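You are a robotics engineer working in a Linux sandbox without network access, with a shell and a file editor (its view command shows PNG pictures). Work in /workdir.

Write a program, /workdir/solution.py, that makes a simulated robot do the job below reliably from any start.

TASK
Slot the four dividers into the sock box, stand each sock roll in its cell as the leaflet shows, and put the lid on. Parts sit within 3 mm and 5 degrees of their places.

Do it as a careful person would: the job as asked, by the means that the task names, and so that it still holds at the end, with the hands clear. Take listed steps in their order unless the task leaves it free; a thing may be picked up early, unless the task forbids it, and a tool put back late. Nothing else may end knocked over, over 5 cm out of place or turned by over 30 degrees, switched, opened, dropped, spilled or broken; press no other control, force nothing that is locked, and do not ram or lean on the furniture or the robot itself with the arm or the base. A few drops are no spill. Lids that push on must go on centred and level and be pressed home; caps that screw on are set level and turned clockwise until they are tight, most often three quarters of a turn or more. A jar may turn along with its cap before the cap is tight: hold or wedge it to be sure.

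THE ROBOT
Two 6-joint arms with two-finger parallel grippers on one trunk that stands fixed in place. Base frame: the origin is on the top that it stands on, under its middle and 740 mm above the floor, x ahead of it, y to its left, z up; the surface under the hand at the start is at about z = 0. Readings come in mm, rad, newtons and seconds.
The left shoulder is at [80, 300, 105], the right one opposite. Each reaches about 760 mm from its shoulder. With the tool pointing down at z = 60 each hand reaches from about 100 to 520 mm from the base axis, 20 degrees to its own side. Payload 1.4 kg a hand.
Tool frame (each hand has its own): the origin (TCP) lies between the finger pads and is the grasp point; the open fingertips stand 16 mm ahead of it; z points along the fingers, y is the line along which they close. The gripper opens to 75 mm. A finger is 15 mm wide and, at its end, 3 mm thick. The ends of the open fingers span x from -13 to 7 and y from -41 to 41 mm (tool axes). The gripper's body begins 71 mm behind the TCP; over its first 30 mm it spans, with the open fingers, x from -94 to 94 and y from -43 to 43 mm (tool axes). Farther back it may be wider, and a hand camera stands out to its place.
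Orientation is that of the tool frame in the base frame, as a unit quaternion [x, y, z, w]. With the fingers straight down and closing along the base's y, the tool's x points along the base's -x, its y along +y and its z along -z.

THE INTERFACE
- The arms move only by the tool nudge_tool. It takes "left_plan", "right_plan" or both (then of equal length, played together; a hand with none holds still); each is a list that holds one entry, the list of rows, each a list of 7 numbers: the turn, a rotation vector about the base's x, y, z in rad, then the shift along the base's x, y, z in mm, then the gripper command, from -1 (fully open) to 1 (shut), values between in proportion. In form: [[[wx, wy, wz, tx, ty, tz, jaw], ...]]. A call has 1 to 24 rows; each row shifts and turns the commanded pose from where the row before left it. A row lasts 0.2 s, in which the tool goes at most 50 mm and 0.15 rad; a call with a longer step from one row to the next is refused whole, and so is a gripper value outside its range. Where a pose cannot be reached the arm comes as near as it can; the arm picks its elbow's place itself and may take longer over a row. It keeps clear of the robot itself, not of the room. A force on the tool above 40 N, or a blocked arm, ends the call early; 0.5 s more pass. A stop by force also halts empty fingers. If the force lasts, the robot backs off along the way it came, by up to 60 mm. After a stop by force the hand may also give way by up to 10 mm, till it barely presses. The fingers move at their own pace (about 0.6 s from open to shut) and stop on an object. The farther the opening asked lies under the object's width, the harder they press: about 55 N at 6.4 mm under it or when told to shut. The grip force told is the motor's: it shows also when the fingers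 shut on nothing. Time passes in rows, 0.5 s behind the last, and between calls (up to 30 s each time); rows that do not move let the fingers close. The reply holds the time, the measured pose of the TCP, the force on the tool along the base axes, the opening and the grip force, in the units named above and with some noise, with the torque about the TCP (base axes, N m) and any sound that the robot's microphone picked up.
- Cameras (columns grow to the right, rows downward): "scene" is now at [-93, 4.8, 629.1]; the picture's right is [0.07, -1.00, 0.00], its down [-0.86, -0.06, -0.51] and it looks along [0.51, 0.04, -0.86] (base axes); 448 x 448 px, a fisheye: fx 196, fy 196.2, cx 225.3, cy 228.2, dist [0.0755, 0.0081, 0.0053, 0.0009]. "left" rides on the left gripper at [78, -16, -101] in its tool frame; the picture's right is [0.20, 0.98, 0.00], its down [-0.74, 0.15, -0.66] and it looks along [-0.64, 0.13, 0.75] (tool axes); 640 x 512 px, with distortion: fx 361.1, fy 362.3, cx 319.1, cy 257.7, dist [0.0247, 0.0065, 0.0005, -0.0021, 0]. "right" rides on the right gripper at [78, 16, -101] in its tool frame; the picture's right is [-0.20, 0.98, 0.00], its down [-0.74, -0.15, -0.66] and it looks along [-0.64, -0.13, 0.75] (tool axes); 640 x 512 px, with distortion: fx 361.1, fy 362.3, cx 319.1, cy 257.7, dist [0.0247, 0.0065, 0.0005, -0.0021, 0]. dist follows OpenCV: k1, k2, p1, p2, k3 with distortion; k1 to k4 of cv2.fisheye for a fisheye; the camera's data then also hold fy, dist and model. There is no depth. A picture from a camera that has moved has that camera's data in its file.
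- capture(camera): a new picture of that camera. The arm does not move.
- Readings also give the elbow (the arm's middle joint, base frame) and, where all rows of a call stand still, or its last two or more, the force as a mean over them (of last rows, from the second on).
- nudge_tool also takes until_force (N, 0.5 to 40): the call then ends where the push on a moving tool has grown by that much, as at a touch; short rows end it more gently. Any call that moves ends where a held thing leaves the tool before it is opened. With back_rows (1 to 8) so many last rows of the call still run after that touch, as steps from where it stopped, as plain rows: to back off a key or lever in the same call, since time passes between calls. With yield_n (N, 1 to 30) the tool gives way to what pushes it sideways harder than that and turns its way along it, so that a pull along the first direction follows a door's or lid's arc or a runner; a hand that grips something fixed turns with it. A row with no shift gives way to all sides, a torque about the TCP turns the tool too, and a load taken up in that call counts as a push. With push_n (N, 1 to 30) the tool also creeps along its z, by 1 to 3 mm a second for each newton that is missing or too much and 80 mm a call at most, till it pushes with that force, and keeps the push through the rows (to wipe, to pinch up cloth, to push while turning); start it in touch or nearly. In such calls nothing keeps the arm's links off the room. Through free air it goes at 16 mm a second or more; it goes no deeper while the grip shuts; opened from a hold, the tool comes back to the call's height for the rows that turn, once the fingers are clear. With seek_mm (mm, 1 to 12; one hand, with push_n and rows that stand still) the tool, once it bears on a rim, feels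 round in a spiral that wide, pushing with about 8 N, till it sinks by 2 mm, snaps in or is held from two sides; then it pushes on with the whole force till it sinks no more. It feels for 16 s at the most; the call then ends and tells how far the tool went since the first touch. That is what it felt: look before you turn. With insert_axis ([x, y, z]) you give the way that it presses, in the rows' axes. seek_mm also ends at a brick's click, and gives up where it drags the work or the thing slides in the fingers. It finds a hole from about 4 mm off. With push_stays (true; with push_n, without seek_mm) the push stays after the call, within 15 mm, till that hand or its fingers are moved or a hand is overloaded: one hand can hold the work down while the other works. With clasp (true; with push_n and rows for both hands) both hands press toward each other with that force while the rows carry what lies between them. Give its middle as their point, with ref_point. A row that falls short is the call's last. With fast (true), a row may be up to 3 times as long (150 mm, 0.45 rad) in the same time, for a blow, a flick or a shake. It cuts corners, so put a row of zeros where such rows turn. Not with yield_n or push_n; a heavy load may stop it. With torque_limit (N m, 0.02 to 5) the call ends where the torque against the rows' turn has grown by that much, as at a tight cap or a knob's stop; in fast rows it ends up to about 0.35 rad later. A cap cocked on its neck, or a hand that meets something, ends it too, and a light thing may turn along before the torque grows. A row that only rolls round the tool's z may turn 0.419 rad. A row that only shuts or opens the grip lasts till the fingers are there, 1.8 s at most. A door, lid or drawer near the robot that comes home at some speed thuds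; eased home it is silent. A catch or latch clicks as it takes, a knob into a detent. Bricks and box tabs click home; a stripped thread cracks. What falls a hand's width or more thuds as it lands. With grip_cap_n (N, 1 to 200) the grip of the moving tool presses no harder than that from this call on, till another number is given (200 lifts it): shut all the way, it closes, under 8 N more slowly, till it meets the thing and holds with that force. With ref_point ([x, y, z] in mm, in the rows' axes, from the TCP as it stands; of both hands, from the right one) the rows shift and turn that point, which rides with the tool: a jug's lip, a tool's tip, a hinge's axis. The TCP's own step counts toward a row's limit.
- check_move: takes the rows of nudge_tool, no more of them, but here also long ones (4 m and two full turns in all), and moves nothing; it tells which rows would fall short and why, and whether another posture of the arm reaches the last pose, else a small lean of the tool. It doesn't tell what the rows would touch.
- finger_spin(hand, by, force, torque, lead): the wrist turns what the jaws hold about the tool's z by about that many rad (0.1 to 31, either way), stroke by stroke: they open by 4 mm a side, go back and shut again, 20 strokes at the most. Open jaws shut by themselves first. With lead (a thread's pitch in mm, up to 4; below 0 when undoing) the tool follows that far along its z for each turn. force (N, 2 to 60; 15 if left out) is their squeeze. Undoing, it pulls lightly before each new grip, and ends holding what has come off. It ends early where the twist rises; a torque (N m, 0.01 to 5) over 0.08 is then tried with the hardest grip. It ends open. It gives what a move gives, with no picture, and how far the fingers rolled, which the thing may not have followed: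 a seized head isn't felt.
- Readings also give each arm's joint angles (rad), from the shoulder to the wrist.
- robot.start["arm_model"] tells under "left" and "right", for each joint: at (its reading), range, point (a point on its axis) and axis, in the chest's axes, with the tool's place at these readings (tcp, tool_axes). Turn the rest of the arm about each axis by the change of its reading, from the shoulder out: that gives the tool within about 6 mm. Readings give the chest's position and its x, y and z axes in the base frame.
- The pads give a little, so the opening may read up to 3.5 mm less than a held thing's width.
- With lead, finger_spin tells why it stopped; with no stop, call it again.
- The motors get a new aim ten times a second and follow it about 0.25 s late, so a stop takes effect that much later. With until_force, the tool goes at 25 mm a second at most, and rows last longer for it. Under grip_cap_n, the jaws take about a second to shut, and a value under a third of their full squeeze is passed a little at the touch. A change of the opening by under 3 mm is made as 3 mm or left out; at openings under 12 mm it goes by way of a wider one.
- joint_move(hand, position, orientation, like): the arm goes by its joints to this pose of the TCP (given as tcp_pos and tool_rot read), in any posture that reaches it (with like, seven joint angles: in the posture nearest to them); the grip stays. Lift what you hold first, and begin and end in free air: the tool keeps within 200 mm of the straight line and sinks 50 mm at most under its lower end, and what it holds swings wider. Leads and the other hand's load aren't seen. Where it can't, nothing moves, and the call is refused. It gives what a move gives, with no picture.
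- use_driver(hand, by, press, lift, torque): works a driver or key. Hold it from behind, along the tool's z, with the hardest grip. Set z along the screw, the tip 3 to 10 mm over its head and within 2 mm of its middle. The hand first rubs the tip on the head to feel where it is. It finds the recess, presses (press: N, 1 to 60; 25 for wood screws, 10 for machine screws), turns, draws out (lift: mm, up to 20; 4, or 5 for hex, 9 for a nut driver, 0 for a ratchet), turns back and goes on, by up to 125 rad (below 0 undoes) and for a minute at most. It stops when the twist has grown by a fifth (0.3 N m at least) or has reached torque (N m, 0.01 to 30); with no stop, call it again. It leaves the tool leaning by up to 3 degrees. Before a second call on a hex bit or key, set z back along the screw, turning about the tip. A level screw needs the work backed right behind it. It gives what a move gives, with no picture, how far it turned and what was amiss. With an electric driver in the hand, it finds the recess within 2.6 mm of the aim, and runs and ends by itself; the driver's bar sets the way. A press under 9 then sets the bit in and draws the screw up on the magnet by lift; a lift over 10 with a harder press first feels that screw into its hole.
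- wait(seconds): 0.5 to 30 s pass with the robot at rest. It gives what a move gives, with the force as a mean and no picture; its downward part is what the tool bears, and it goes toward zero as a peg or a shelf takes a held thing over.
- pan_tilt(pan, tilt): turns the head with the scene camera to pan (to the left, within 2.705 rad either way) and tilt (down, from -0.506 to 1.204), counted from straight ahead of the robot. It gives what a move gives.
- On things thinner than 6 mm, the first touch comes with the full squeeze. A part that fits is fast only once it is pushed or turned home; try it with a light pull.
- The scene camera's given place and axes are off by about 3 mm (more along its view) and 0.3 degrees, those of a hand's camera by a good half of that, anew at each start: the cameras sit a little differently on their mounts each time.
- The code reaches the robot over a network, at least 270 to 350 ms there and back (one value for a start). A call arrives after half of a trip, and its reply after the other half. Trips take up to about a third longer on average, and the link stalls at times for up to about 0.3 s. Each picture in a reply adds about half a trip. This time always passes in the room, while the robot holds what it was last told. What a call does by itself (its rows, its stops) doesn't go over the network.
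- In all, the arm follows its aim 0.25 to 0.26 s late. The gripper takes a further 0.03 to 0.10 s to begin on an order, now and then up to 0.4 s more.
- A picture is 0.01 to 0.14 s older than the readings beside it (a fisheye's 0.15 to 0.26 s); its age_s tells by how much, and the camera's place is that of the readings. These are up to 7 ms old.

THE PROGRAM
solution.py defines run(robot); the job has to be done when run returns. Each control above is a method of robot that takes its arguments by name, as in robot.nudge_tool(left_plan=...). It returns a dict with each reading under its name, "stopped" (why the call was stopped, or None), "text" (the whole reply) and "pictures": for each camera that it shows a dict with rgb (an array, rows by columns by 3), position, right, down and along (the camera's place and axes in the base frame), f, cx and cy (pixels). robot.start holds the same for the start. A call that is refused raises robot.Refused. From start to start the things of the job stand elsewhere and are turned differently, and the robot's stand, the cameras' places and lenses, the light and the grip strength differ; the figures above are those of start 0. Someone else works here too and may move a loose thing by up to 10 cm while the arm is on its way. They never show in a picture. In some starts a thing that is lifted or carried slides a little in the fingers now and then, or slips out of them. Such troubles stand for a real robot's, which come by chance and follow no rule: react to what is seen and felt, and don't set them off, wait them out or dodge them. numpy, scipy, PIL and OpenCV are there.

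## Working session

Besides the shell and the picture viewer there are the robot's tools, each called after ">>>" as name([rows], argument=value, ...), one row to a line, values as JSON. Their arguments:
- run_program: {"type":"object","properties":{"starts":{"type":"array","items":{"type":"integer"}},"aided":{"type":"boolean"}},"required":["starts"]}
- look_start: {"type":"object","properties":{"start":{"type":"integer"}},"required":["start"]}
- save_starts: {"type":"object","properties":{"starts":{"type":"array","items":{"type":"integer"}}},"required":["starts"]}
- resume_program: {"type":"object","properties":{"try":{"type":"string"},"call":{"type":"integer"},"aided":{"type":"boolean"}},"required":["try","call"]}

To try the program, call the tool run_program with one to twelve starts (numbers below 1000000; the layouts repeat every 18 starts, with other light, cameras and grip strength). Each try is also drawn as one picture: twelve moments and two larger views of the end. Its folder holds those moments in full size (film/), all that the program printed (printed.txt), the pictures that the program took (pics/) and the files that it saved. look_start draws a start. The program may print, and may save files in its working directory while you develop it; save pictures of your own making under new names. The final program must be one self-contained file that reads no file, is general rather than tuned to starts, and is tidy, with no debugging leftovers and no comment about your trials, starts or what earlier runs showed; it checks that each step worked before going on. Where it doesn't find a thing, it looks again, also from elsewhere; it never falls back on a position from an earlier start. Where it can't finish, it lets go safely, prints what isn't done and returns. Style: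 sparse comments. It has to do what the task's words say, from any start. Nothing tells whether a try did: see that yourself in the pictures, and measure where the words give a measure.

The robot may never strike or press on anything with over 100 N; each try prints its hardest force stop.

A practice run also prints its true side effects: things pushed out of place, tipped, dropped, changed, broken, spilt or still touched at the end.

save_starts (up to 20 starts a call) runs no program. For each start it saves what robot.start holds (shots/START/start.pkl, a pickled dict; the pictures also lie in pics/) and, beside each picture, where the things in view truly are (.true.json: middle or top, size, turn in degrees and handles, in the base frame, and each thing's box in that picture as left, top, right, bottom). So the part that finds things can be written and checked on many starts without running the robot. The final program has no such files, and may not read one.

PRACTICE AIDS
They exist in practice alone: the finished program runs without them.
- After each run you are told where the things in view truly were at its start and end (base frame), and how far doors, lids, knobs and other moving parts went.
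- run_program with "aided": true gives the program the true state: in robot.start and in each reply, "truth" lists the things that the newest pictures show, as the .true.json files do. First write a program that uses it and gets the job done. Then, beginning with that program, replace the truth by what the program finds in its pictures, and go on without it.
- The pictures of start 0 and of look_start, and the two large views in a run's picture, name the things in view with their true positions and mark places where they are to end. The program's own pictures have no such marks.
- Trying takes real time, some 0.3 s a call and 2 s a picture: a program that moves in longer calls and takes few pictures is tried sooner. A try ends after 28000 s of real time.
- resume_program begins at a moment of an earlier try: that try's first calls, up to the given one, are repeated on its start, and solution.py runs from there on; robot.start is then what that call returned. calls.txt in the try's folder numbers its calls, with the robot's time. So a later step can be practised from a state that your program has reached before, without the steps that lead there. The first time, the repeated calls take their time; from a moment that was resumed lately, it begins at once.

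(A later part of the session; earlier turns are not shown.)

```bash
cd /workdir && cat src/f_job.py && cat src/z_run.py && cat dev/r1.py && cat dev/opt.txt
```

```text
# ---------------------------------------------------------------- the job

SLOTS = [(Divider, 'long', upright([s * PITCH[0] / 2, 0, FLOOR], np.pi / 2)) for s in (1, -1)]
SLOTS += [(Divider, 'short', upright([0, s * PITCH[1] / 2, FLOOR])) for s in (-1, 1)]
CELLS = [frame(p) for p in level(grid([1, 0, -1], [1, 0, -1]) * PITCH, FLOOR)]
COVER = (Lid, 'box', frame(Z * (RIM - LID_PLUG)))
GROUND = level(MAP, 0)


class NoView(Trouble):
    """The arm cannot get its camera there."""


class Job:
    def __init__(self, robot):
        self.robot, self.rng, self.setbacks = robot, np.random.default_rng(0), 0
        self.left, self.right = self.arms = [Arm(robot, name, np.array([0, 0, 105.0])) for name in ('left', 'right')]
        self.box = self.sheet = self.plan = None
        self.parts, self.fixtures, self.samples, self.box_lost = [], [], {}, True

    # ---- the room

    def loose(self, kind):
        return [part for part in self.parts if isinstance(part, kind) and part.seat is None]

    def seated(self, place):
        return next((part for part in self.parts if part.seat is not None and np.allclose(part.seat[:3, 3], place[:3, 3])), None)

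    def replace(self, old, new=()):
        self.parts = [part for part in self.parts if part not in old] + list(new)

    def other(self, arm):
        return self.right if arm is self.left else self.left

    def solids(self, arm, but=None):
        solids = MAST + self.other(arm).body() + self.fixtures + ([] if self.box is None else border(self.box, WALL, RIM))
        return solids + [solid for part in self.parts if part not in (but, arm.held) for solid in part.solids()]

    def vary(self, n):
        """Costs that lead to other choices after a setback."""
        return self.rng.random(n) * 8 * self.setbacks

    def park(self, arm):
        if np.abs(arm.q[0] + 125 * DEG) > 0.1:
            for raised in arm.raised[[2, 4]] if self.sheet is None else arm.raised[[4]]:
                arm.travel(np.r_[-125 * DEG, raised[1:]], self.solids(arm))

    def travel(self, arm, q):
        self.park(self.other(arm))
        arm.travel(q, self.solids(arm))

    def survey(self):
        """Looks over the table with the arms out of the way."""
        for pan, tilt in np.roll([(0.3, 1.0), (0.6, 0.9), (0.0, 1.1)], -(self.setbacks // 2), 0).tolist():
            for arm in self.arms:
                self.park(arm)
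            self.robot.pan_tilt(pan=pan, tilt=tilt)
            view = View(self.robot.capture(camera='scene')['pictures']['scene'])
            colour = np.median(view.sample(view.rgb, grid(np.arange(60, 260, 8), np.arange(-200, 150, 8), [0]))[0], 0)
            view.balance(colour)
            view.cover(MAST + self.left.body() + self.right.body())
            if self.box_lost and (T := find_box(view)) is not None:
                self.set_box(T)
            if self.box is None:
                continue
            view.cover([block(self.box, BOX, RIM)])
            if self.sheet is None and (T := find_sheet(view, self.box)) is not None:
                wall = self.box @ frame(X * (apply(inv(self.box) @ T, Z * SHEET[1])[0] + 545))
                self.sheet, self.fixtures = T, [Solid(T @ frame([20, 0, SHEET[1] / 2]), [20, *SHEET / 2]), Solid(wall, [500, 3000, 3000])]
            if not self.seated(COVER[2]) and (T := find_lid(view)) is not None:
                self.replace(self.loose(Lid), [Lid('box', T)])
            lids = [part.solids()[0] for part in self.parts if isinstance(part, Lid)]
            if self.sheet is not None and lids:
                break
        else:
            raise Trouble('box, lid or leaflet not found')
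        wood = [block(self.box, BOX, RIM), *lids]
        limit = apply(inv(self.box), GROUND)[..., 0] < (inv(self.box) @ self.sheet)[0, 3] + 100
        self.top = table_top(view, limit, np.min([solid.gap(GROUND) for solid in [*wood, post([0, 0], 70, 1)]], 0) < 40)
        view.cover(lids + [Solid(self.sheet @ frame(Z * SHEET[1] / 2), [0, *SHEET / 2])])
        far = np.linalg.norm(MAP - self.box[:2, 3], axis=2) / 2000
        self.rack = GROUND[self.top][(rack_hints(view) - far)[self.top].argmax()]
        self.hints = roll_hints(view) - far
        self.unseen = self.top & (apply(inv(self.sheet), GROUND)[..., 0] < -20) & (wood[0].gap(GROUND + Z * 5) > 20)
        for roll in self.loose(Roll):
            self.unseen &= np.linalg.norm(GROUND - roll.T[:3, 3], axis=2) > 45
        for arm in self.arms:
            self.samples.setdefault(arm.name, [colour])

    def set_box(self, T):
        if self.box is not None:
            T = T @ upright([0, 0, 0], np.pi * (T[:3, 0] @ self.box[:3, 0] < 0))
            for arm in self.arms:
                arm.forget(T, flat(1.5, 7))
            for part in self.parts:
                if part.seat is not None:
                    part.T = T @ inv(self.box) @ part.T
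        self.box, self.box_lost = T, False

    # ---- the hands' cameras

    def look(self, arm, need_box=False):
        """Takes a picture, and from it what it shows of the box and the rolls."""
        samples, held = self.samples[arm.name], arm.held
        view = arm.look(self.robot.capture(camera=arm.name)['pictures'][arm.name], np.median(samples, 0))
        view.bare = view.free.copy()
        view.cover(MAST + self.other(arm).body() + arm.stand)
        if held:
            held.T = arm.pose() @ arm.hold
            view.cover(border(held.T, LID_BAR, LID_TOP) + held.solids()[1:] if isinstance(held, Lid) else held.solids(), 10)
        P = GROUND[::3, ::3][self.top[::3, ::3]]
        P = P[(block(self.box, BOX, RIM).gap(P + Z) > 60) & (np.linalg.norm(P - view.T[:3, 3], axis=1) < 450)]
        colour, free = view.sample(view.rgb, P)
        grey = free & (np.abs(view.sample(view.tone, P)[0]) < [0.8, 0.2, 0.2]).all(1)
        if grey.sum() > 20 and not isinstance(held, Lid):
            samples += list(colour[grey][::8])
            view.balance(np.median(samples, 0))
        if held or not self.seated(COVER[2]):
            if not arm.fix(view, box_edges, self.box).good and need_box:
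                self.box_lost = True
                raise Trouble('the box is not where it was')
        if not held:
            self.note_rolls(view)
        return view

    def note_rolls(self, view):
        free, view.free = view.free, view.bare.copy()
        view.cover([block(self.box @ frame(Z * ROLL_H), BOX, RIM - ROLL_H), Solid(self.sheet @ frame(Z * 185), [0, SHEET[0] / 2, 115]), MAST[0]])
        others = [block(self.box, BOX, RIM), block(self.sheet @ frame(R=rot(-Y * SHEET_LEAN)) @ frame(X * 200), [200, SHEET[0] / 2], 10)]
        view.cover([lid.solids()[1] for lid in self.loose(Lid)], 4)
        eye, seen = view.T[:3, 3], []
        for p, score, tone in spirals(view, frame(level(eye + unit(view.T[:3, 2] * [1, 1, 0]) * 120, ROLL_H)), 280):
            if min(tone_gap(tone, name) for name in SOCKS) < 4 and min(solid.gap(level(p, 5)) for solid in others) > ROLL_R / 2:
                near = [roll for roll in self.loose(Roll) if np.linalg.norm((roll.T[:3, 3] - p)[:2]) < 40]
                if any(roll in seen for roll in near):
                    continue
                roll = near[0] if near else Roll(None, None)
                roll.T, roll.tones, roll.score = frame(level(p, 0)), (*roll.tones, tone), max(score, roll.score)
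                self.replace(near, [roll])
                seen.append(roll)
        sight = cv2.erode(view.free & free, np.ones((75, 75)), borderValue=0)

        def plain(P, reach):
            return view.sample(sight, level(P, ROLL_H))[0] * (np.linalg.norm(level(P, ROLL_H) - eye, axis=-1) < reach) > 0

        self.replace([roll for roll in self.loose(Roll) if roll not in seen and plain(roll.T[None, :3, 3], 260)[0]])
        self.unseen &= ~plain(GROUND, 330)
        view.free, view.rolls = free, seen

    def view(self, arm, P, yaw=None, dist=280, angle=26, need_box=False):
        """Looks at a point from about that far, along about that yaw."""
        if yaw is None:
            yaw = np.arctan2(*(P - arm.kin.base)[1::-1])
        options = grid(np.arange(-180, 180, 12), np.arange(0, 46, 5), [0.8, 0.9, 1, 1.12, 1.25])
        options = options[np.argsort(np.abs(options - [0, 10, 1]) @ [1, 0.5, 100] + 10 * self.vary(len(options)))]
        sight = dist * np.array([-np.sin(angle * DEG), 0.1 * arm.side, np.cos(angle * DEG)])
        self.park(self.other(arm))
        arm.opening = 0.0 if arm.held else 75.0
        for batch in np.array_split(options, 15):
            poses = [tool_at([0, 0, 0], yaw + turn * DEG, lean * DEG) for turn, lean, _ in batch]
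            q = arm.solve([shifted(T, P - apply(T, arm.mount[:3, 3] + k * sight)) for T, k in zip(poses, batch[:, 2])])
            good = (arm.kin.margin(q) > 0.06) & (arm.gaps(q, self.solids(arm)) > [18, ROLL_H + 18]).all(1)
            if good.any():
                self.travel(arm, q[good.argmax()])
                return self.look(arm, need_box)
        raise NoView(f'no view for the {arm.name} arm')

    def calibrate(self, arm):
        """Learns where the arm truly is, from several views of the box."""
        if not arm.calibrated:
            P = apply(self.box, [0, 0, RIM])
            P -= unit((P - arm.kin.base) * [1, 1, 0]) * np.clip(np.linalg.norm(P - arm.kin.base) - 480, 0, 100)
            for turn in (-5, 50, -60):
                self.view(arm, P, np.arctan2(*(P - arm.kin.base)[1::-1]) + turn * DEG, need_box=True)
            arm.calibrated = True

    def read_leaflet(self):
        if not self.setbacks:
            self.survey()
        self.calibrate(self.left)
        for turn, dist in ((0, 300), (15, 340), (-15, 270)):
            self.plan = read_panel(self.view(self.left, apply(self.sheet, PANEL), yaw_of(self.sheet) + turn * DEG, dist, 20), self.sheet)
            if self.plan:
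                return
        self.sheet = None
        raise Trouble('cannot read the leaflet')

    # ---- taking and setting down

    def rate(self, arm, poses, lift, solids, width):
        """What each pose of the tool costs, if it is also to rise straight from there."""
        q = arm.solve(poses)
        margin = np.minimum(arm.kin.margin(q), arm.kin.margin(arm.solve([shifted(T, Z * lift) for T in poses])))
        cost, good = np.full(len(q), np.inf), margin > 0.04
        if good.any():
            gap = (arm.gaps(q[good], solids, width) - [0, 5]).min(1)
            cost[good] = np.where(gap > 0.5, 60 * np.exp(-gap / 4) + 40 * np.exp(-margin[good] / 0.12) + 3 * np.abs(q[good, 4:]).sum(1), np.inf)
        return cost

    def choose(self, arm, part, T, final=True):
        """To set a part down at T: the cost, the tool's frame in the part's and the turn of T that suit the arm best."""
        self.park(self.other(arm))
        best, solids, ends = (np.inf, None, None), self.solids(arm, part), part.turned(T)
        for lean in part.leans:
            if abs(lean) / 2 < best[0]:
                costs, grasps = zip(*part.grasps(lean * DEG, final))
                costs = abs(lean) / 2 + self.vary(len(costs)) + costs + self.rate(arm, [part.T @ G for G in grasps], 15, solids, part.opening)
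                pairs = [(k, E) for k in np.argsort(costs)[:max(3, 40 // len(ends))] if costs[k] < best[0] for E in ends]
                if pairs:
                    total = costs[[k for k, _ in pairs]] + self.rate(arm, [E @ grasps[k] for k, E in pairs], part.lift if final else 15, solids, part.width + 9)
                    k, E = pairs[total.argmin()]
                    best = min(best, (total.min(), grasps[k], E), key=lambda b: b[0])
        return best

    def locate(self, part, view):
        if isinstance(part, Roll):
            found = part in view.rolls
        else:
            fit = Fit(view, part.edges, part.T, spread([0.4, 0.4, 2], [8, 8 if isinstance(part, Lid) else 4, 3]), 40)
            if found := fit.hits > 40 and fit.share > 0.65:
                part.T = levelled(fit.T, fit.T[2, 3])
        if not found:
            self.replace([part])
            raise Trouble(f'the {part} is not where it was')

    def hover(self, arm, part, G):
        """Goes to where the camera sees what the tool would grasp."""
        arm.opening = min(part.opening + 35, 75.0)
        options = [arm.way_up(part.T @ G, 60, back)[-1] for back in (25, 12, 0, -15)]
        self.travel(arm, options[np.minimum(arm.gaps(options, self.solids(arm))[:, 0], 8).argmax()])

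    def take(self, arm, part, T, final=True):
        """Grasps a part so that it can be set down at T, and returns T as it has to be turned for that."""
        for _ in range(6):
            cost, G, end = self.choose(arm, part, T, final)
            if final and cost > 58 and self.relay(part, T, cost - 12):
                continue
            if G is None:
                break
            before = part.T
            self.hover(arm, part, G)
            self.locate(part, self.look(arm))
            if np.linalg.norm((part.T - before)[:3, 3]) < 12 and self.rate(arm, [part.T @ G], 15, self.solids(arm, part), part.opening)[0] < np.inf:
                self.grasp(arm, part, G)
                return end
        raise Trouble(f'no grasp on the {part}')

    def grasp(self, arm, part, G):
        way = arm.way_up(part.T @ G, 30)
        arm.grip(part.opening)
        arm.glide(arm.pose(way[-1]))
        arm.settle(arm.pose(way[-1]), near=1.5, turn=0.012)
        arm.follow(way[-3::-2], 12)
        arm.settle(part.T @ G, near=0.8, turn=0.008)
        arm.grip(0.0)
        if abs(arm.width + 1 - part.width) > 1.5 + part.width / 12:
            arm.grip(part.opening)
            raise Trouble(f'the {part} is not in the fingers')
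        if part.seat is None:
            part.origin = part.T
        arm.held, arm.hold, part.taken, part.fallen = part, inv(arm.pose()) @ part.T, G, None
        if isinstance(part, Divider):
            arm.hold = twist(untwist(arm.hold @ G) * [0, 1, 0, 1, 0, 1]) @ inv(G)
        else:
            arm.hold[1, 3] -= apply(arm.hold, G[2, 3] * Z)[1]

    def release(self, arm):
        part = arm.held
        part.T = arm.pose() @ arm.hold
        arm.grip(part.width + 9)
        arm.held = None
        arm.rise()

    def lift(self, arm, height=95.0):
        """Goes up. A divider is turned askew as soon as it can be, or it would jam between the walls."""
        if isinstance(arm.held, Divider):
            T = arm.pose() @ arm.hold
            if block(self.box, BOX, 76).gap(T[:3, 3]) < 0:
                for z in np.arange(T[2, 3] + 5, 64, 5):
                    arm.glide(levelled(T, z) @ inv(arm.hold), 4, 0)
                arm.glide(levelled(T, 70) @ self.askew(arm, T) @ inv(arm.hold), 10, 0)
            arm.glide(shifted(arm.pose(), Z * 15), 10, 0)
        arm.rise(height)

    def askew(self, arm, T):
        options = [upright([0, 0, 0], yaw * DEG) for yaw in (-15, 15)]
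        return max(options, key=lambda R: arm.kin.margin(arm.solve([levelled(T, 92) @ R @ inv(arm.hold)]))[0])
< truncated lines 291-375 >
....name == 'long' else 31, divider_edges(part.name, True)
        self.lift(arm, 86)
        askew = self.askew(arm, end)
        self.show_end(arm, arm.solve([tool(96, askew)])[0])
        arm.hold = self.in_hand(arm, edges, slide)
        arm.centre(apply(arm.hold, inv(arm.hold)[:3, 3] * [1, 0, 1])[1])
        self.travel(arm, arm.solve([tool(96, askew)])[0])
        hold = self.in_hand(arm, edges, slide, True)
        part.slid = not part.slid and np.linalg.norm(untwist(inv(arm.hold) @ hold)[:3]) > 2.4 * DEG
        if part.slid:
            arm.hold = hold
            return
        if arm.sink(tool(0, askew), [90, 85, 80, 75], 4, 0.4) > 79:
            return
        arm.glide(tool(70, askew), 10, 0)
        arm.glide(tool(70), 10, 0)
        if part.astray(arm.pose() @ arm.hold, levelled(end, 70)) > 5:
            return
        arm.glide(tool(mouth + 12), 8, 0)
        self.look(arm, need_box=True)
        arm.sink(tool(mouth), [9, 6.5, 4, 2], 4, 0.4)
        if arm.sink(tool(mouth), [0, -2, -4, -7, -11, -16], 4) < -12 and arm.sink(tool(FLOOR), np.arange(mouth - 27, -16, -5), 6) < 6:
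            self.release(arm)

    def slotted(self, arm, part):
        T = self.box @ part.seat
        across = T[:3, 1] * np.sign(T[:3, 1] @ (T[:3, 3] - arm.kin.base))
        view = self.view(arm, apply(T, Z * TALL), np.arctan2(*across[1::-1]), 250, 22, need_box=True)
        fit = Fit(view, divider_edges(part.name, True, TALL), T, spread([0.1, 2, 0.1], [0.3, 0.3, 5]), 25)
        if fit.share < 0.55:
            raise Trouble(f'the {part} is not seen in its slot')
        part.T = fit.T
        return part.astray(fit.T, T) < 4

    # ---- rolls

    def name_rolls(self):
        """Names the loose rolls by their tones, and returns the names that are left over."""
        rolls, names = self.loose(Roll), [name for name in SOCKS if not any(part.seat is not None and part.name == name for part in self.parts)]
        cost = np.array([tone_gap(np.median(roll.tones, 0) + 0.1 * X, name) for roll in rolls for name in names]).reshape(len(rolls), len(names))
        for roll in rolls:
            roll.name = None
        for i, j in zip(*linear_sum_assignment(np.minimum(cost, 5) ** 2)):
            rolls[i].name = names[j] if cost[i, j] < 4 and cost[i, j] < cost[i].min() + 1.2 else None
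        return set(names) - {roll.name for roll in rolls}

    def find_rolls(self):
        """Looks at the likeliest places till every roll has been seen clearly."""
        far, arm = np.linalg.norm(GROUND - self.left.kin.base, axis=2) > 620, self.left
        far |= (MAP < [70 if self.setbacks % 2 == 0 else 400, 0]).all(-1)
        for _ in range(40):
            missing, unsure = self.name_rolls(), [roll for roll in self.loose(Roll) if roll.score < 0.33]
            if missing and self.unseen.any():
                k, unsure = np.where(self.unseen, self.hints + 0.2 * (far == (arm is self.right)), -9).argmax(), []
            elif unsure:
                k = np.linalg.norm(GROUND - unsure[0].T[:3, 3], axis=2).argmin()
            else:
                return
            P, arm = GROUND.reshape(-1, 3)[k], self.arms[int(far.flat[k])]
            self.unseen &= np.linalg.norm(GROUND - P, axis=2) > 40
            self.calibrate(arm)
            with suppress(NoView):
                self.view(arm, P + Z * ROLL_H, dist=240, angle=27)
            self.replace([roll for roll in unsure[:1] if roll.score < 0.33])

    def pick_roll(self, name, T):
        self.find_rolls()
        return next((roll for roll in self.loose(Roll) if roll.name == name), None)

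    def stands(self, arm, roll):
        T = self.box @ roll.seat
        view = self.view(arm, apply(self.box, roll.seat[:3, 3] * [0.7, 0.7, 0] + Z * (FLOOR + ROLL_H)), dist=230, need_box=True)
        found = spirals(view, shifted(T, Z * ROLL_H), 25)
        if not found:
            raise Trouble(f'the {roll} is not seen in its cell')
        roll.T = frame(found[0][0] - Z * ROLL_H, T[:3, :3])
        if not roll.checked:
            arm.centre(0.4 * np.clip((roll.T - T)[:3, 3] @ (T @ roll.taken)[:3, 1], -2, 2))
        return np.linalg.norm((roll.T - T)[:3, 3]) < (2.1 if roll.checked else 1.6)

    # ---- lid

    def pick_lid(self, name, T):
        for lid in self.loose(Lid):
            for _ in range(4):
                self.locate(lid, self.view(self.left, apply(lid.T, Z * LID_TOP), dist=330, angle=25))
                if self.choose(self.left, lid, T)[1] is not None:
                    break
                self.drag(self.left, lid)
            return lid

    def drag(self, arm, lid):
        """Pulls the lid nearer, with the shut fingers hooked behind a corner of its frame."""
        def tool(p, twirl):
            out = (p - arm.kin.base) * [1, 1, 0]
            lean = np.clip(np.linalg.norm(out) - 430, 0, 225) / 4.5 * DEG
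            return tool_at(p, np.arctan2(out[1], out[0]), lean) @ upright(-Z * (16 + 4 * lean), twirl)

        pulls, solids = [], self.solids(arm, lid)
        for corner in apply(lid.T, level(grid([1, -1], [1, -1]) * (BOX - LID_BAR - 3), LID_TOP)):
            ahead = unit((corner - lid.T[:3, 3]) * [1, 1, 0])
            for heading, length in grid(np.arange(-60, 61, 10) * DEG, np.arange(30, 151, 20)):
                b = corner + length * rot(Z * heading) @ ahead
                T = upright(b, heading - 2 * np.arctan(np.tan(heading / 2) * np.exp(-length / 290))) @ frame(-corner) @ lid.T
                if min(solid.gap(apply(T, lid.balls[:, :3])).min() for solid in solids + [post(self.rack, 65, 20)]) > 15:
                    pulls.append((max(np.linalg.norm(T[:3, 3] - arm.kin.base), 600) + length / 10, corner - 14 * ahead, b, T))
        for _, a, b, T in sorted(pulls, key=lambda pull: pull[0]):
            for twirl in np.array([0, 45, -45, 90, -90]) * DEG:
                q = arm.solve([tool(p, twirl) for p in np.linspace(a, b, 9)])
                if arm.kin.margin(q).min() > 0.06 and arm.gaps(q, solids + lid.solids()[1:], 0.0)[:, 0].min() > 10:
                    way = arm.way_up(tool(a + Z * 12, twirl), 70)
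                    self.travel(arm, way[-1])
                    arm.grip(0.0)
                    arm.follow(way[-2::-1], 15)
                    arm.settle(arm.pose(way[0]), near=1.5, turn=0.012)
                    depth = arm.sink(tool(a, twirl), np.arange(10, -18, -2), 3) - 4
                    for p in np.linspace(a, b, 17)[1:]:
                        arm.glide(tool(p + Z * depth, twirl), 4, 0)
                    lid.T = T
                    return arm.rise()
        raise Trouble('the lid is out of reach')

    def cover(self, arm, end):
        """Lowers the held lid centred and level, and presses it home."""
        def tool(height):
            return shifted(end, Z * height) @ inv(arm.hold)

        arm.rise(100)
        self.travel(arm, arm.solve([tool(35)])[0])
        arm.hold = self.in_hand(arm, lid_edges, spread(2, [1, 1, 2]))
        arm.glide(tool(30), 10)
        self.look(arm, need_box=True)
        arm.glide(tool(14), 8)
        arm.hold = self.in_hand(arm, lid_edges, spread(1.5, 1))
        arm.settle(tool(9), arm.hold[:3, 3], 0.5, 0.004, 8)
        arm.sink(tool(0), [7, 5.5, 4, 2.5, 1], 7)
        for d in [*ring(3, 0, 6), X * 3]:
            arm.glide(shifted(tool(0), d), 3, 0)
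        left = arm.sink(tool(0), np.arange(-1, -14, -2), 7)
        arm.glide(tool(left), 3, 0)
        self.release(arm)

    def covers(self, arm, lid):
        T = self.box @ lid.seat
        fit = Fit(self.view(arm, apply(T, Z * LID_TOP)), lid_edges, T, spread(2, 6), 45)
        if fit.share < 0.65:
            raise Trouble('the lid is not seen on the box')
        lid.T = fit.T
        off = untwist(inv(T) @ fit.T)
        return np.linalg.norm(off[:3]) < 0.9 * DEG and np.linalg.norm(off[3:5]) < 5 and off[5] < 0.8

    # ---- steps and setbacks

    def by_box(self, part):
        return block(self.box, BOX, RIM).gap(apply(part.T, part.balls[:, :3])).min() < 0

    def landings(self, arm, part):
        """Frames in which two views show a lid or a divider below the place where it slipped out, the best first."""
        T, lid, fits = part.fallen, isinstance(part, Lid), []
        out = T[:3, 3] - arm.kin.base
        yaw = np.arctan2(*(out if lid else T[:3, 1] * (T[:3, 1] @ out))[1::-1])
        near, far = (self.view(arm, apply(T, Z * 45), yaw + turn * DEG, dist, 22) for turn, dist in ((-30, 290 + 60 * lid), (30, 320 + 60 * lid)))
        model, tip = lid_edges if lid else divider_edges(part.name, True), np.cross(Z, unit((T - self.box)[:3, 3]))
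        for z, tilt in part.landings * 15:
            guess = frame(T[:3, 3] + Z * z, rot(tip * tilt * DEG) @ T[:3, :3]) @ twist(self.rng.normal(0, [0, 0, 0.07, part.drift, part.drift, 0]))
            first = Fit(near, model, guess, spread([2, 3, 3], [part.drift, part.drift, 4]))
            first = Fit(near, model, first.T, spread(1, 3), 10)
            second = Fit(far, model, first.T, first.C + spread(0.5, 2), 12)
            if min(first.share, second.share) > 0.6:
                fits.append((first.hits + second.hits, second.T))
        return [T for hits, T in sorted(fits, key=lambda fit: -fit[0]) if hits > 200]

    def trace(self, arm, part):
        """Finds a part that has slipped out. One that isn't seen is searched for afresh, unless it may lie in the box."""
        if isinstance(part, Roll):
            T = shifted(part.fallen, Z * (FLOOR + ROLL_H))
            found = [frame(p - Z * ROLL_H, T[:3, :3]) for p, _, tone in spirals(self.view(arm, T[:3, 3], dist=230), T, 60) if tone_gap(tone, part.name) < 4]
        else:
            found = self.landings(arm, part)
        for T in found:
            if all(np.linalg.norm((other.T - T)[:3, 3]) > 15 for other in self.parts if other is not part and other.width == part.width):
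                part.T = T
                return
        if not self.by_box(part):
            self.replace([part])
        raise Trouble(f'the {part} has slipped out and is not seen')

    def assemble(self, kind, name, place):
        """Brings a part to its place in the box, and sets it anew till it is seen to sit there."""
        pick, put, sits = {Divider: (self.pick_divider, self.slot, self.slotted), Roll: (self.pick_roll, self.carry, self.stands),
                           Lid: (self.pick_lid, self.cover, self.covers)}[kind]
        arm, part = self.left, self.seated(place)
        self.calibrate(arm)
        if not part:
            if not (part := pick(name, self.box @ place)):
                raise Trouble(f'the {kind(name, place)} was not found')
            part.seat, part.opening = inv(self.box) @ self.take(arm, part, self.box @ place), min(part.opening, 58.0)
        for _ in range(7):
            if arm.held:
                put(arm, self.box @ part.seat)
            if not arm.held:
                if part.fallen is not None:
                    self.trace(arm, part)
                elif sits(arm, part):
                    part.checked = True
                    return
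                G = self.choose(arm, part, self.box @ part.seat)[1]
                G = part.taken if G is None else G
                self.hover(arm, part, G)
                self.grasp(arm, part, G)
        raise Trouble(f'the {part} does not go into its place')

    def recover(self, arm, keep):
        """Lifts the hand. What it holds is put back, unless it is on its way to the box and is to be kept."""
        arm.read(self.robot.wait(seconds=1))
        part = arm.held
        if arm.dropped():
            arm.held, part.T = None, levelled(arm.pose() @ arm.hold)
            part.fallen = part.T
            if part.seat is None or isinstance(part, Roll) and not self.by_box(part):
                self.replace([part])
        self.lift(arm)
        if arm.held and (part.seat is None or not keep):
            part.seat = None
            self.carry(arm, part.origin)

    def attempt(self, step, *args):
        """Tries a step, after each setback with a new look over the table; tells whether it worked."""
        for setbacks in range(6):
            self.setbacks = setbacks
            try:
                if setbacks:
                    for arm in self.arms:
                        self.recover(arm, setbacks < 3)
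                    self.survey()
                step(*args)
                return True
            except Exception as trouble:
                self.complain(trouble)
        return False

    def complain(self, trouble):
        print(f'Setback: {trouble}')

    def withdraw(self, arm):
        with suppress(Exception):
            self.recover(arm, False)
        with suppress(Exception):
            if arm.held:
                arm.sink(arm.pose(), np.arange(-4, -240, -4), 3)
                self.release(arm)
            self.park(arm)


def run(robot):
    job = Job(robot)
    if job.attempt(job.read_leaflet):
        rolls = [(Roll, name, cell) for name, cell in zip(job.plan, CELLS)]
        for step in SLOTS + rolls + rolls + [COVER]:
            if not job.attempt(job.assemble, *step) and (job.left.held or not job.seated(step[2])):
                break
    for arm in job.arms:
        job.withdraw(arm)
    undone = [str(kind(name, place)) for kind, name, place in SLOTS + [(Roll, *r) for r in zip(job.plan or SOCKS, CELLS)] + [COVER]
              if not (job.seated(place) and job.seated(place).checked)]
    print('Not done: ' + ', '.join(undone) if undone else 'The box is filled and shut.')

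def run(robot):
    robot = Recorder(robot)
    opt = eval(open('/workdir/dev/opt.txt').read())
    dice = np.random.default_rng(int(np.sum(robot.start['pictures']['scene']['rgb'])) if robot.start['pictures'].get('scene') else 0)
    if opt.get('resume'):
        job, S = _restore(opt['resume'], robot); first = opt.get('step', S.get('step'))
        for a in job.arms: a.read(robot.start)
        for p in job.parts: p.__dict__.setdefault('fallen', None)
        if 'trouble' in opt['resume']:
            job.setbacks = 1
            for a in job.arms: job.recover(a, True)
            job.survey()
    else: job, first = Job(robot), -1
    if first >= 0 or job.attempt(job.read_leaflet):
        log(job.plan)
        rolls = [(Roll, name, cell) for name, cell in zip(job.plan, CELLS)]
        for k, step in enumerate(SLOTS + rolls + rolls + [COVER]):
            if k >= first and k in opt.get('steps', range(99)):
                checkpoint(job, k)
                if k in opt.get('drops', ()): _DROP['rows'] = int(dice.integers(*{Divider: (55, 110), Roll: (8, 45), Lid: (8, 36)}[step[0]]))
                if not job.attempt(job.assemble, *step) and (job.left.held or not job.seated(step[2]) or job.seated(step[2]).fallen is not None): log('GIVEN UP'); print('GIVEN UP', k); break
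    checkpoint(job, 99)
    for arm in job.arms: job.withdraw(arm)
    print('checked', sum(p.checked for p in job.parts), 'calls', robot._n); _draw()
{'drops':[0,1,2,3,4,5,6,7,8,9,10,11,12,22]}
```

```bash
cd /workdir && sed -n 268,362p src/f_job.py; cat src/e_things.py
```

```text
    def release(self, arm):
        part = arm.held
        part.T = arm.pose() @ arm.hold
        arm.grip(part.width + 9)
        arm.held = None
        arm.rise()

    def lift(self, arm, height=95.0):
        """Goes up. A divider is turned askew as soon as it can be, or it would jam between the walls."""
        if isinstance(arm.held, Divider):
            T = arm.pose() @ arm.hold
            if block(self.box, BOX, 76).gap(T[:3, 3]) < 0:
                for z in np.arange(T[2, 3] + 5, 64, 5):
                    arm.glide(levelled(T, z) @ inv(arm.hold), 4, 0)
                arm.glide(levelled(T, 70) @ self.askew(arm, T) @ inv(arm.hold), 10, 0)
            arm.glide(shifted(arm.pose(), Z * 15), 10, 0)
        arm.rise(height)

    def askew(self, arm, T):
        options = [upright([0, 0, 0], yaw * DEG) for yaw in (-15, 15)]
        return max(options, key=lambda R: arm.kin.margin(arm.solve([levelled(T, 92) @ R @ inv(arm.hold)]))[0])

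    def in_hand(self, arm, model, C, need_box=False):
        """Measures how the held part sits in the fingers; C tells how it may have slid about them."""
        view, A = self.look(arm, need_box), adjoint(frame(inv(arm.hold)[:3, 3]))
        view.free = view.bare
        fit = Fit(view, model, arm.pose() @ arm.hold, A @ C @ A.T, 30)
        return inv(arm.pose()) @ fit.T if fit.share > 0.5 else arm.hold

    def carry(self, arm, end):
        """Sets the held part down, by feel for the height."""
        T = end @ inv(arm.hold)
        if np.linalg.norm((arm.pose() - T)[:2, 3]) > 15:
            self.lift(arm, 92)
            self.travel(arm, arm.way_up(T, 96 - end[2, 3])[-1])
            self.look(arm, arm.held.seat is not None)
        way = arm.way_up(shifted(T, Z * 5), max((arm.pose() - T)[2, 3] - 5, 0))
        arm.follow(way[-2::-1], 15)
        left = arm.sink(T, [2.5, 0, -2.5, -5, -7.5], 1.5)
        arm.settle(shifted(T, Z * (left + 1.5)), arm.hold[:3, 3], 0.6, 0.008, 8)
        self.release(arm)

    def spots(self, part):
        """Free places near a part: for a divider along its own line, for a roll anywhere in good reach."""
        solids = self.solids(self.left, part) + self.left.stand + [block(self.box, BOX, RIM)]
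        if not isinstance(part, Roll):
            spots = [part.T @ frame(X * d) for d in (70, -70)]
            return [T for T in spots if min(solid.gap(apply(T, part.balls[:, :3])).min() for solid in solids) > 15]
        P = GROUND[::6, ::6][self.top[::6, ::6]]
        P = P[np.abs(np.linalg.norm(P - self.left.kin.base, axis=1) - 335) < 85]
        room = np.min([solid.gap(P + Z * 5) for solid in solids + [post(self.rack, 110, 20)]], 0) - ROLL_R
        cost = np.linalg.norm(P - part.T[:3, 3], axis=1) + 20 * np.maximum(45 - room, 0) + 3 * np.maximum(120 - P[:, 0], 0)
        return [frame(p) for p in P[room > 20][np.argsort(cost[room > 20])[:24:4]]]

    def relay(self, part, T, limit):
        """Lets either arm move a part to a spot from which the left one brings it to T, if each costs less than the limit."""
        origin, options = part.T, []
        for spot in self.spots(part):
            part.T = spot
            onward = self.choose(self.left, part, T)[0]
            part.T = origin
            options += [((self.choose(arm, part, spot, False)[0], onward), arm, spot) for arm in self.arms if onward < limit]
        costs, arm, spot = min(options, key=lambda option: sum(option[0]), default=([np.inf], None, None))
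        if max(costs) < limit:
            self.calibrate(arm)
            self.carry(arm, self.take(arm, part, spot, False))
            part.T = levelled(part.T, spot[2, 3])
        return max(costs) < limit

    # ---- dividers

    def find_dividers(self):
        T = upright(self.rack, yaw_of(self.box) + np.pi / 2)
        T = T @ upright([0, 0, 0], np.pi * (T[:3, 0] @ (self.rack - self.left.kin.base) < 0))
        views = []
        for x, y in ((-80, 70), (-30, 0), (-50, -60)):
            with suppress(NoView):
                views.append(self.view(self.left, apply(T, [x, y, TALL]), yaw_of(T), 280, 25))
        found = find_dividers(views, T, lambda P: block(self.box, BOX, RIM).gap(P) > 8)
        self.replace(self.loose(Divider))
        for kind, T in found:
            if sum(part.name == kind for part in self.parts) < 2:
                self.parts.append(Divider(kind, T))

    def pick_divider(self, name, T):
        if self.setbacks or not any(part.name == name for part in self.loose(Divider)):
            self.find_dividers()
        return min((part for part in self.loose(Divider) if part.name == name), key=lambda part: self.choose(self.left, part, T)[0], default=None)

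    def show_end(self, arm, q):
        """Swings the held divider from these joint angles till the camera sees its end against the bare table."""
        options = q + np.outer(sorted(np.arange(-90, 91, 5) * DEG, key=abs), np.eye(6)[0])
        T, end = arm.chain(options)[0], X * np.sign(arm.hold[0, 0]) * (arm.held.half - 10)
        eye, ends = (T @ arm.mount)[:, :3, 3], [(T @ arm.hold @ frame(end + Z * z))[:, :3, 3] for z in (0, TALL)]


# ---------------------------------------------------------------- the parts

PAD = frame([2, 0, -5])  # the tool's frame from the middle of its pads


def border(T, bar, height):
    """The four sides of a frame as big as the box."""
    return [block(T @ frame(u * (a - bar / 2)), np.abs(u * bar / 2 + t * b)[:2], height) for u, t, a, b in sides(BOX)]


class Part:
    """A part at the frame T. Once it is in the box, seat is the frame in the box's at which it belongs."""
    lift, symmetry = 90, 2

    def __init__(self, name, T):
        self.name, self.T, self.seat, self.checked, self.fallen = name, T, None, False, None

    def __str__(self):
        return f'{self.name} {type(self).__name__.lower()}'

    def turned(self, T):
        return [T @ upright([0, 0, 0], 2 * np.pi * k / self.symmetry) for k in range(self.symmetry if self.seat is None else 1)]


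class Divider(Part):
    width, opening, leans, slid = 4.0, 15.0, range(0, 31, 5), False
    landings, drift = [(4, 0), (30, 0), (FLOOR + TALL, 0), (RIM, 0)], 7

    def __init__(self, kind, T):
        super().__init__(kind, T)
        self.half, self.edges = LENGTH[kind] / 2, divider_edges(kind)
        self.balls = np.c_[grid(np.linspace(3 - self.half, self.half - 3, 15), [0], [3, TALL - 3]), np.full(30, 3)]

    def solids(self):
        return [block(self.T, [self.half, self.width / 2], TALL)]

    def astray(self, T, goal):
        """How far off its ends are at T."""
        return np.abs(apply(T - goal, np.outer([-1, 1], X * self.half))).max()

    def grasps(self, lean, final):
        """Costs and frames of the tool. For the final move, the camera has to see the end behind the fingers."""
        ends = (60, 48, 42, 36) if final else self.half + np.array([0, -30, 30])
        return [(abs(end - ends[0]) / 5, upright([0, 0, 0], yaw) @ tool_at([end - self.half, 0, TALL - 14], 0, lean) @ PAD)
                for yaw in (0, np.pi) for end in ends]


class Roll(Part):
    width, opening, leans, symmetry = 2 * ROLL_R, 62.0, [*range(0, 56, 5), -5, -10], 24
    balls = np.r_[np.c_[ring(ROLL_R - 4, 4, 8), np.full(8, 4)], [[0, 0, ROLL_H / 2, ROLL_R]]]
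    tones, score = (), 0.0

    def solids(self):
        return [block(self.T, [0, 0], ROLL_H, ROLL_R)]

    def grasps(self, lean, final):
        return [(cost, tool_at([0, 0, ROLL_H - depth], yaw, lean) @ PAD) for cost, depth in ((0, 15), (20, 6)) for yaw in np.arange(0, 360, 15) * DEG]


class Lid(Part):
    width, opening, leans, lift = 2 * KNOB_R, 54.0, range(0, 46, 5), 30
    balls = np.c_[outline(BOX - 5, 5, 25), np.full(len(outline(BOX - 5, 5, 25)), 6)]
    edges = staticmethod(lid_edges)
    landings, drift = [(3, 0), (20, 6), (45, 20), (RIM, 0), (RIM, 4)], 22

    def solids(self):
        return [block(self.T, BOX, LID_TOP), block(self.T, [0, 0], KNOB_TOP, KNOB_R)]

    def grasps(self, lean, final):
        return [(0, tool_at([0, 0, KNOB_TOP - 6], yaw, lean) @ PAD) for yaw in np.arange(0, 360, 10) * DEG]
```

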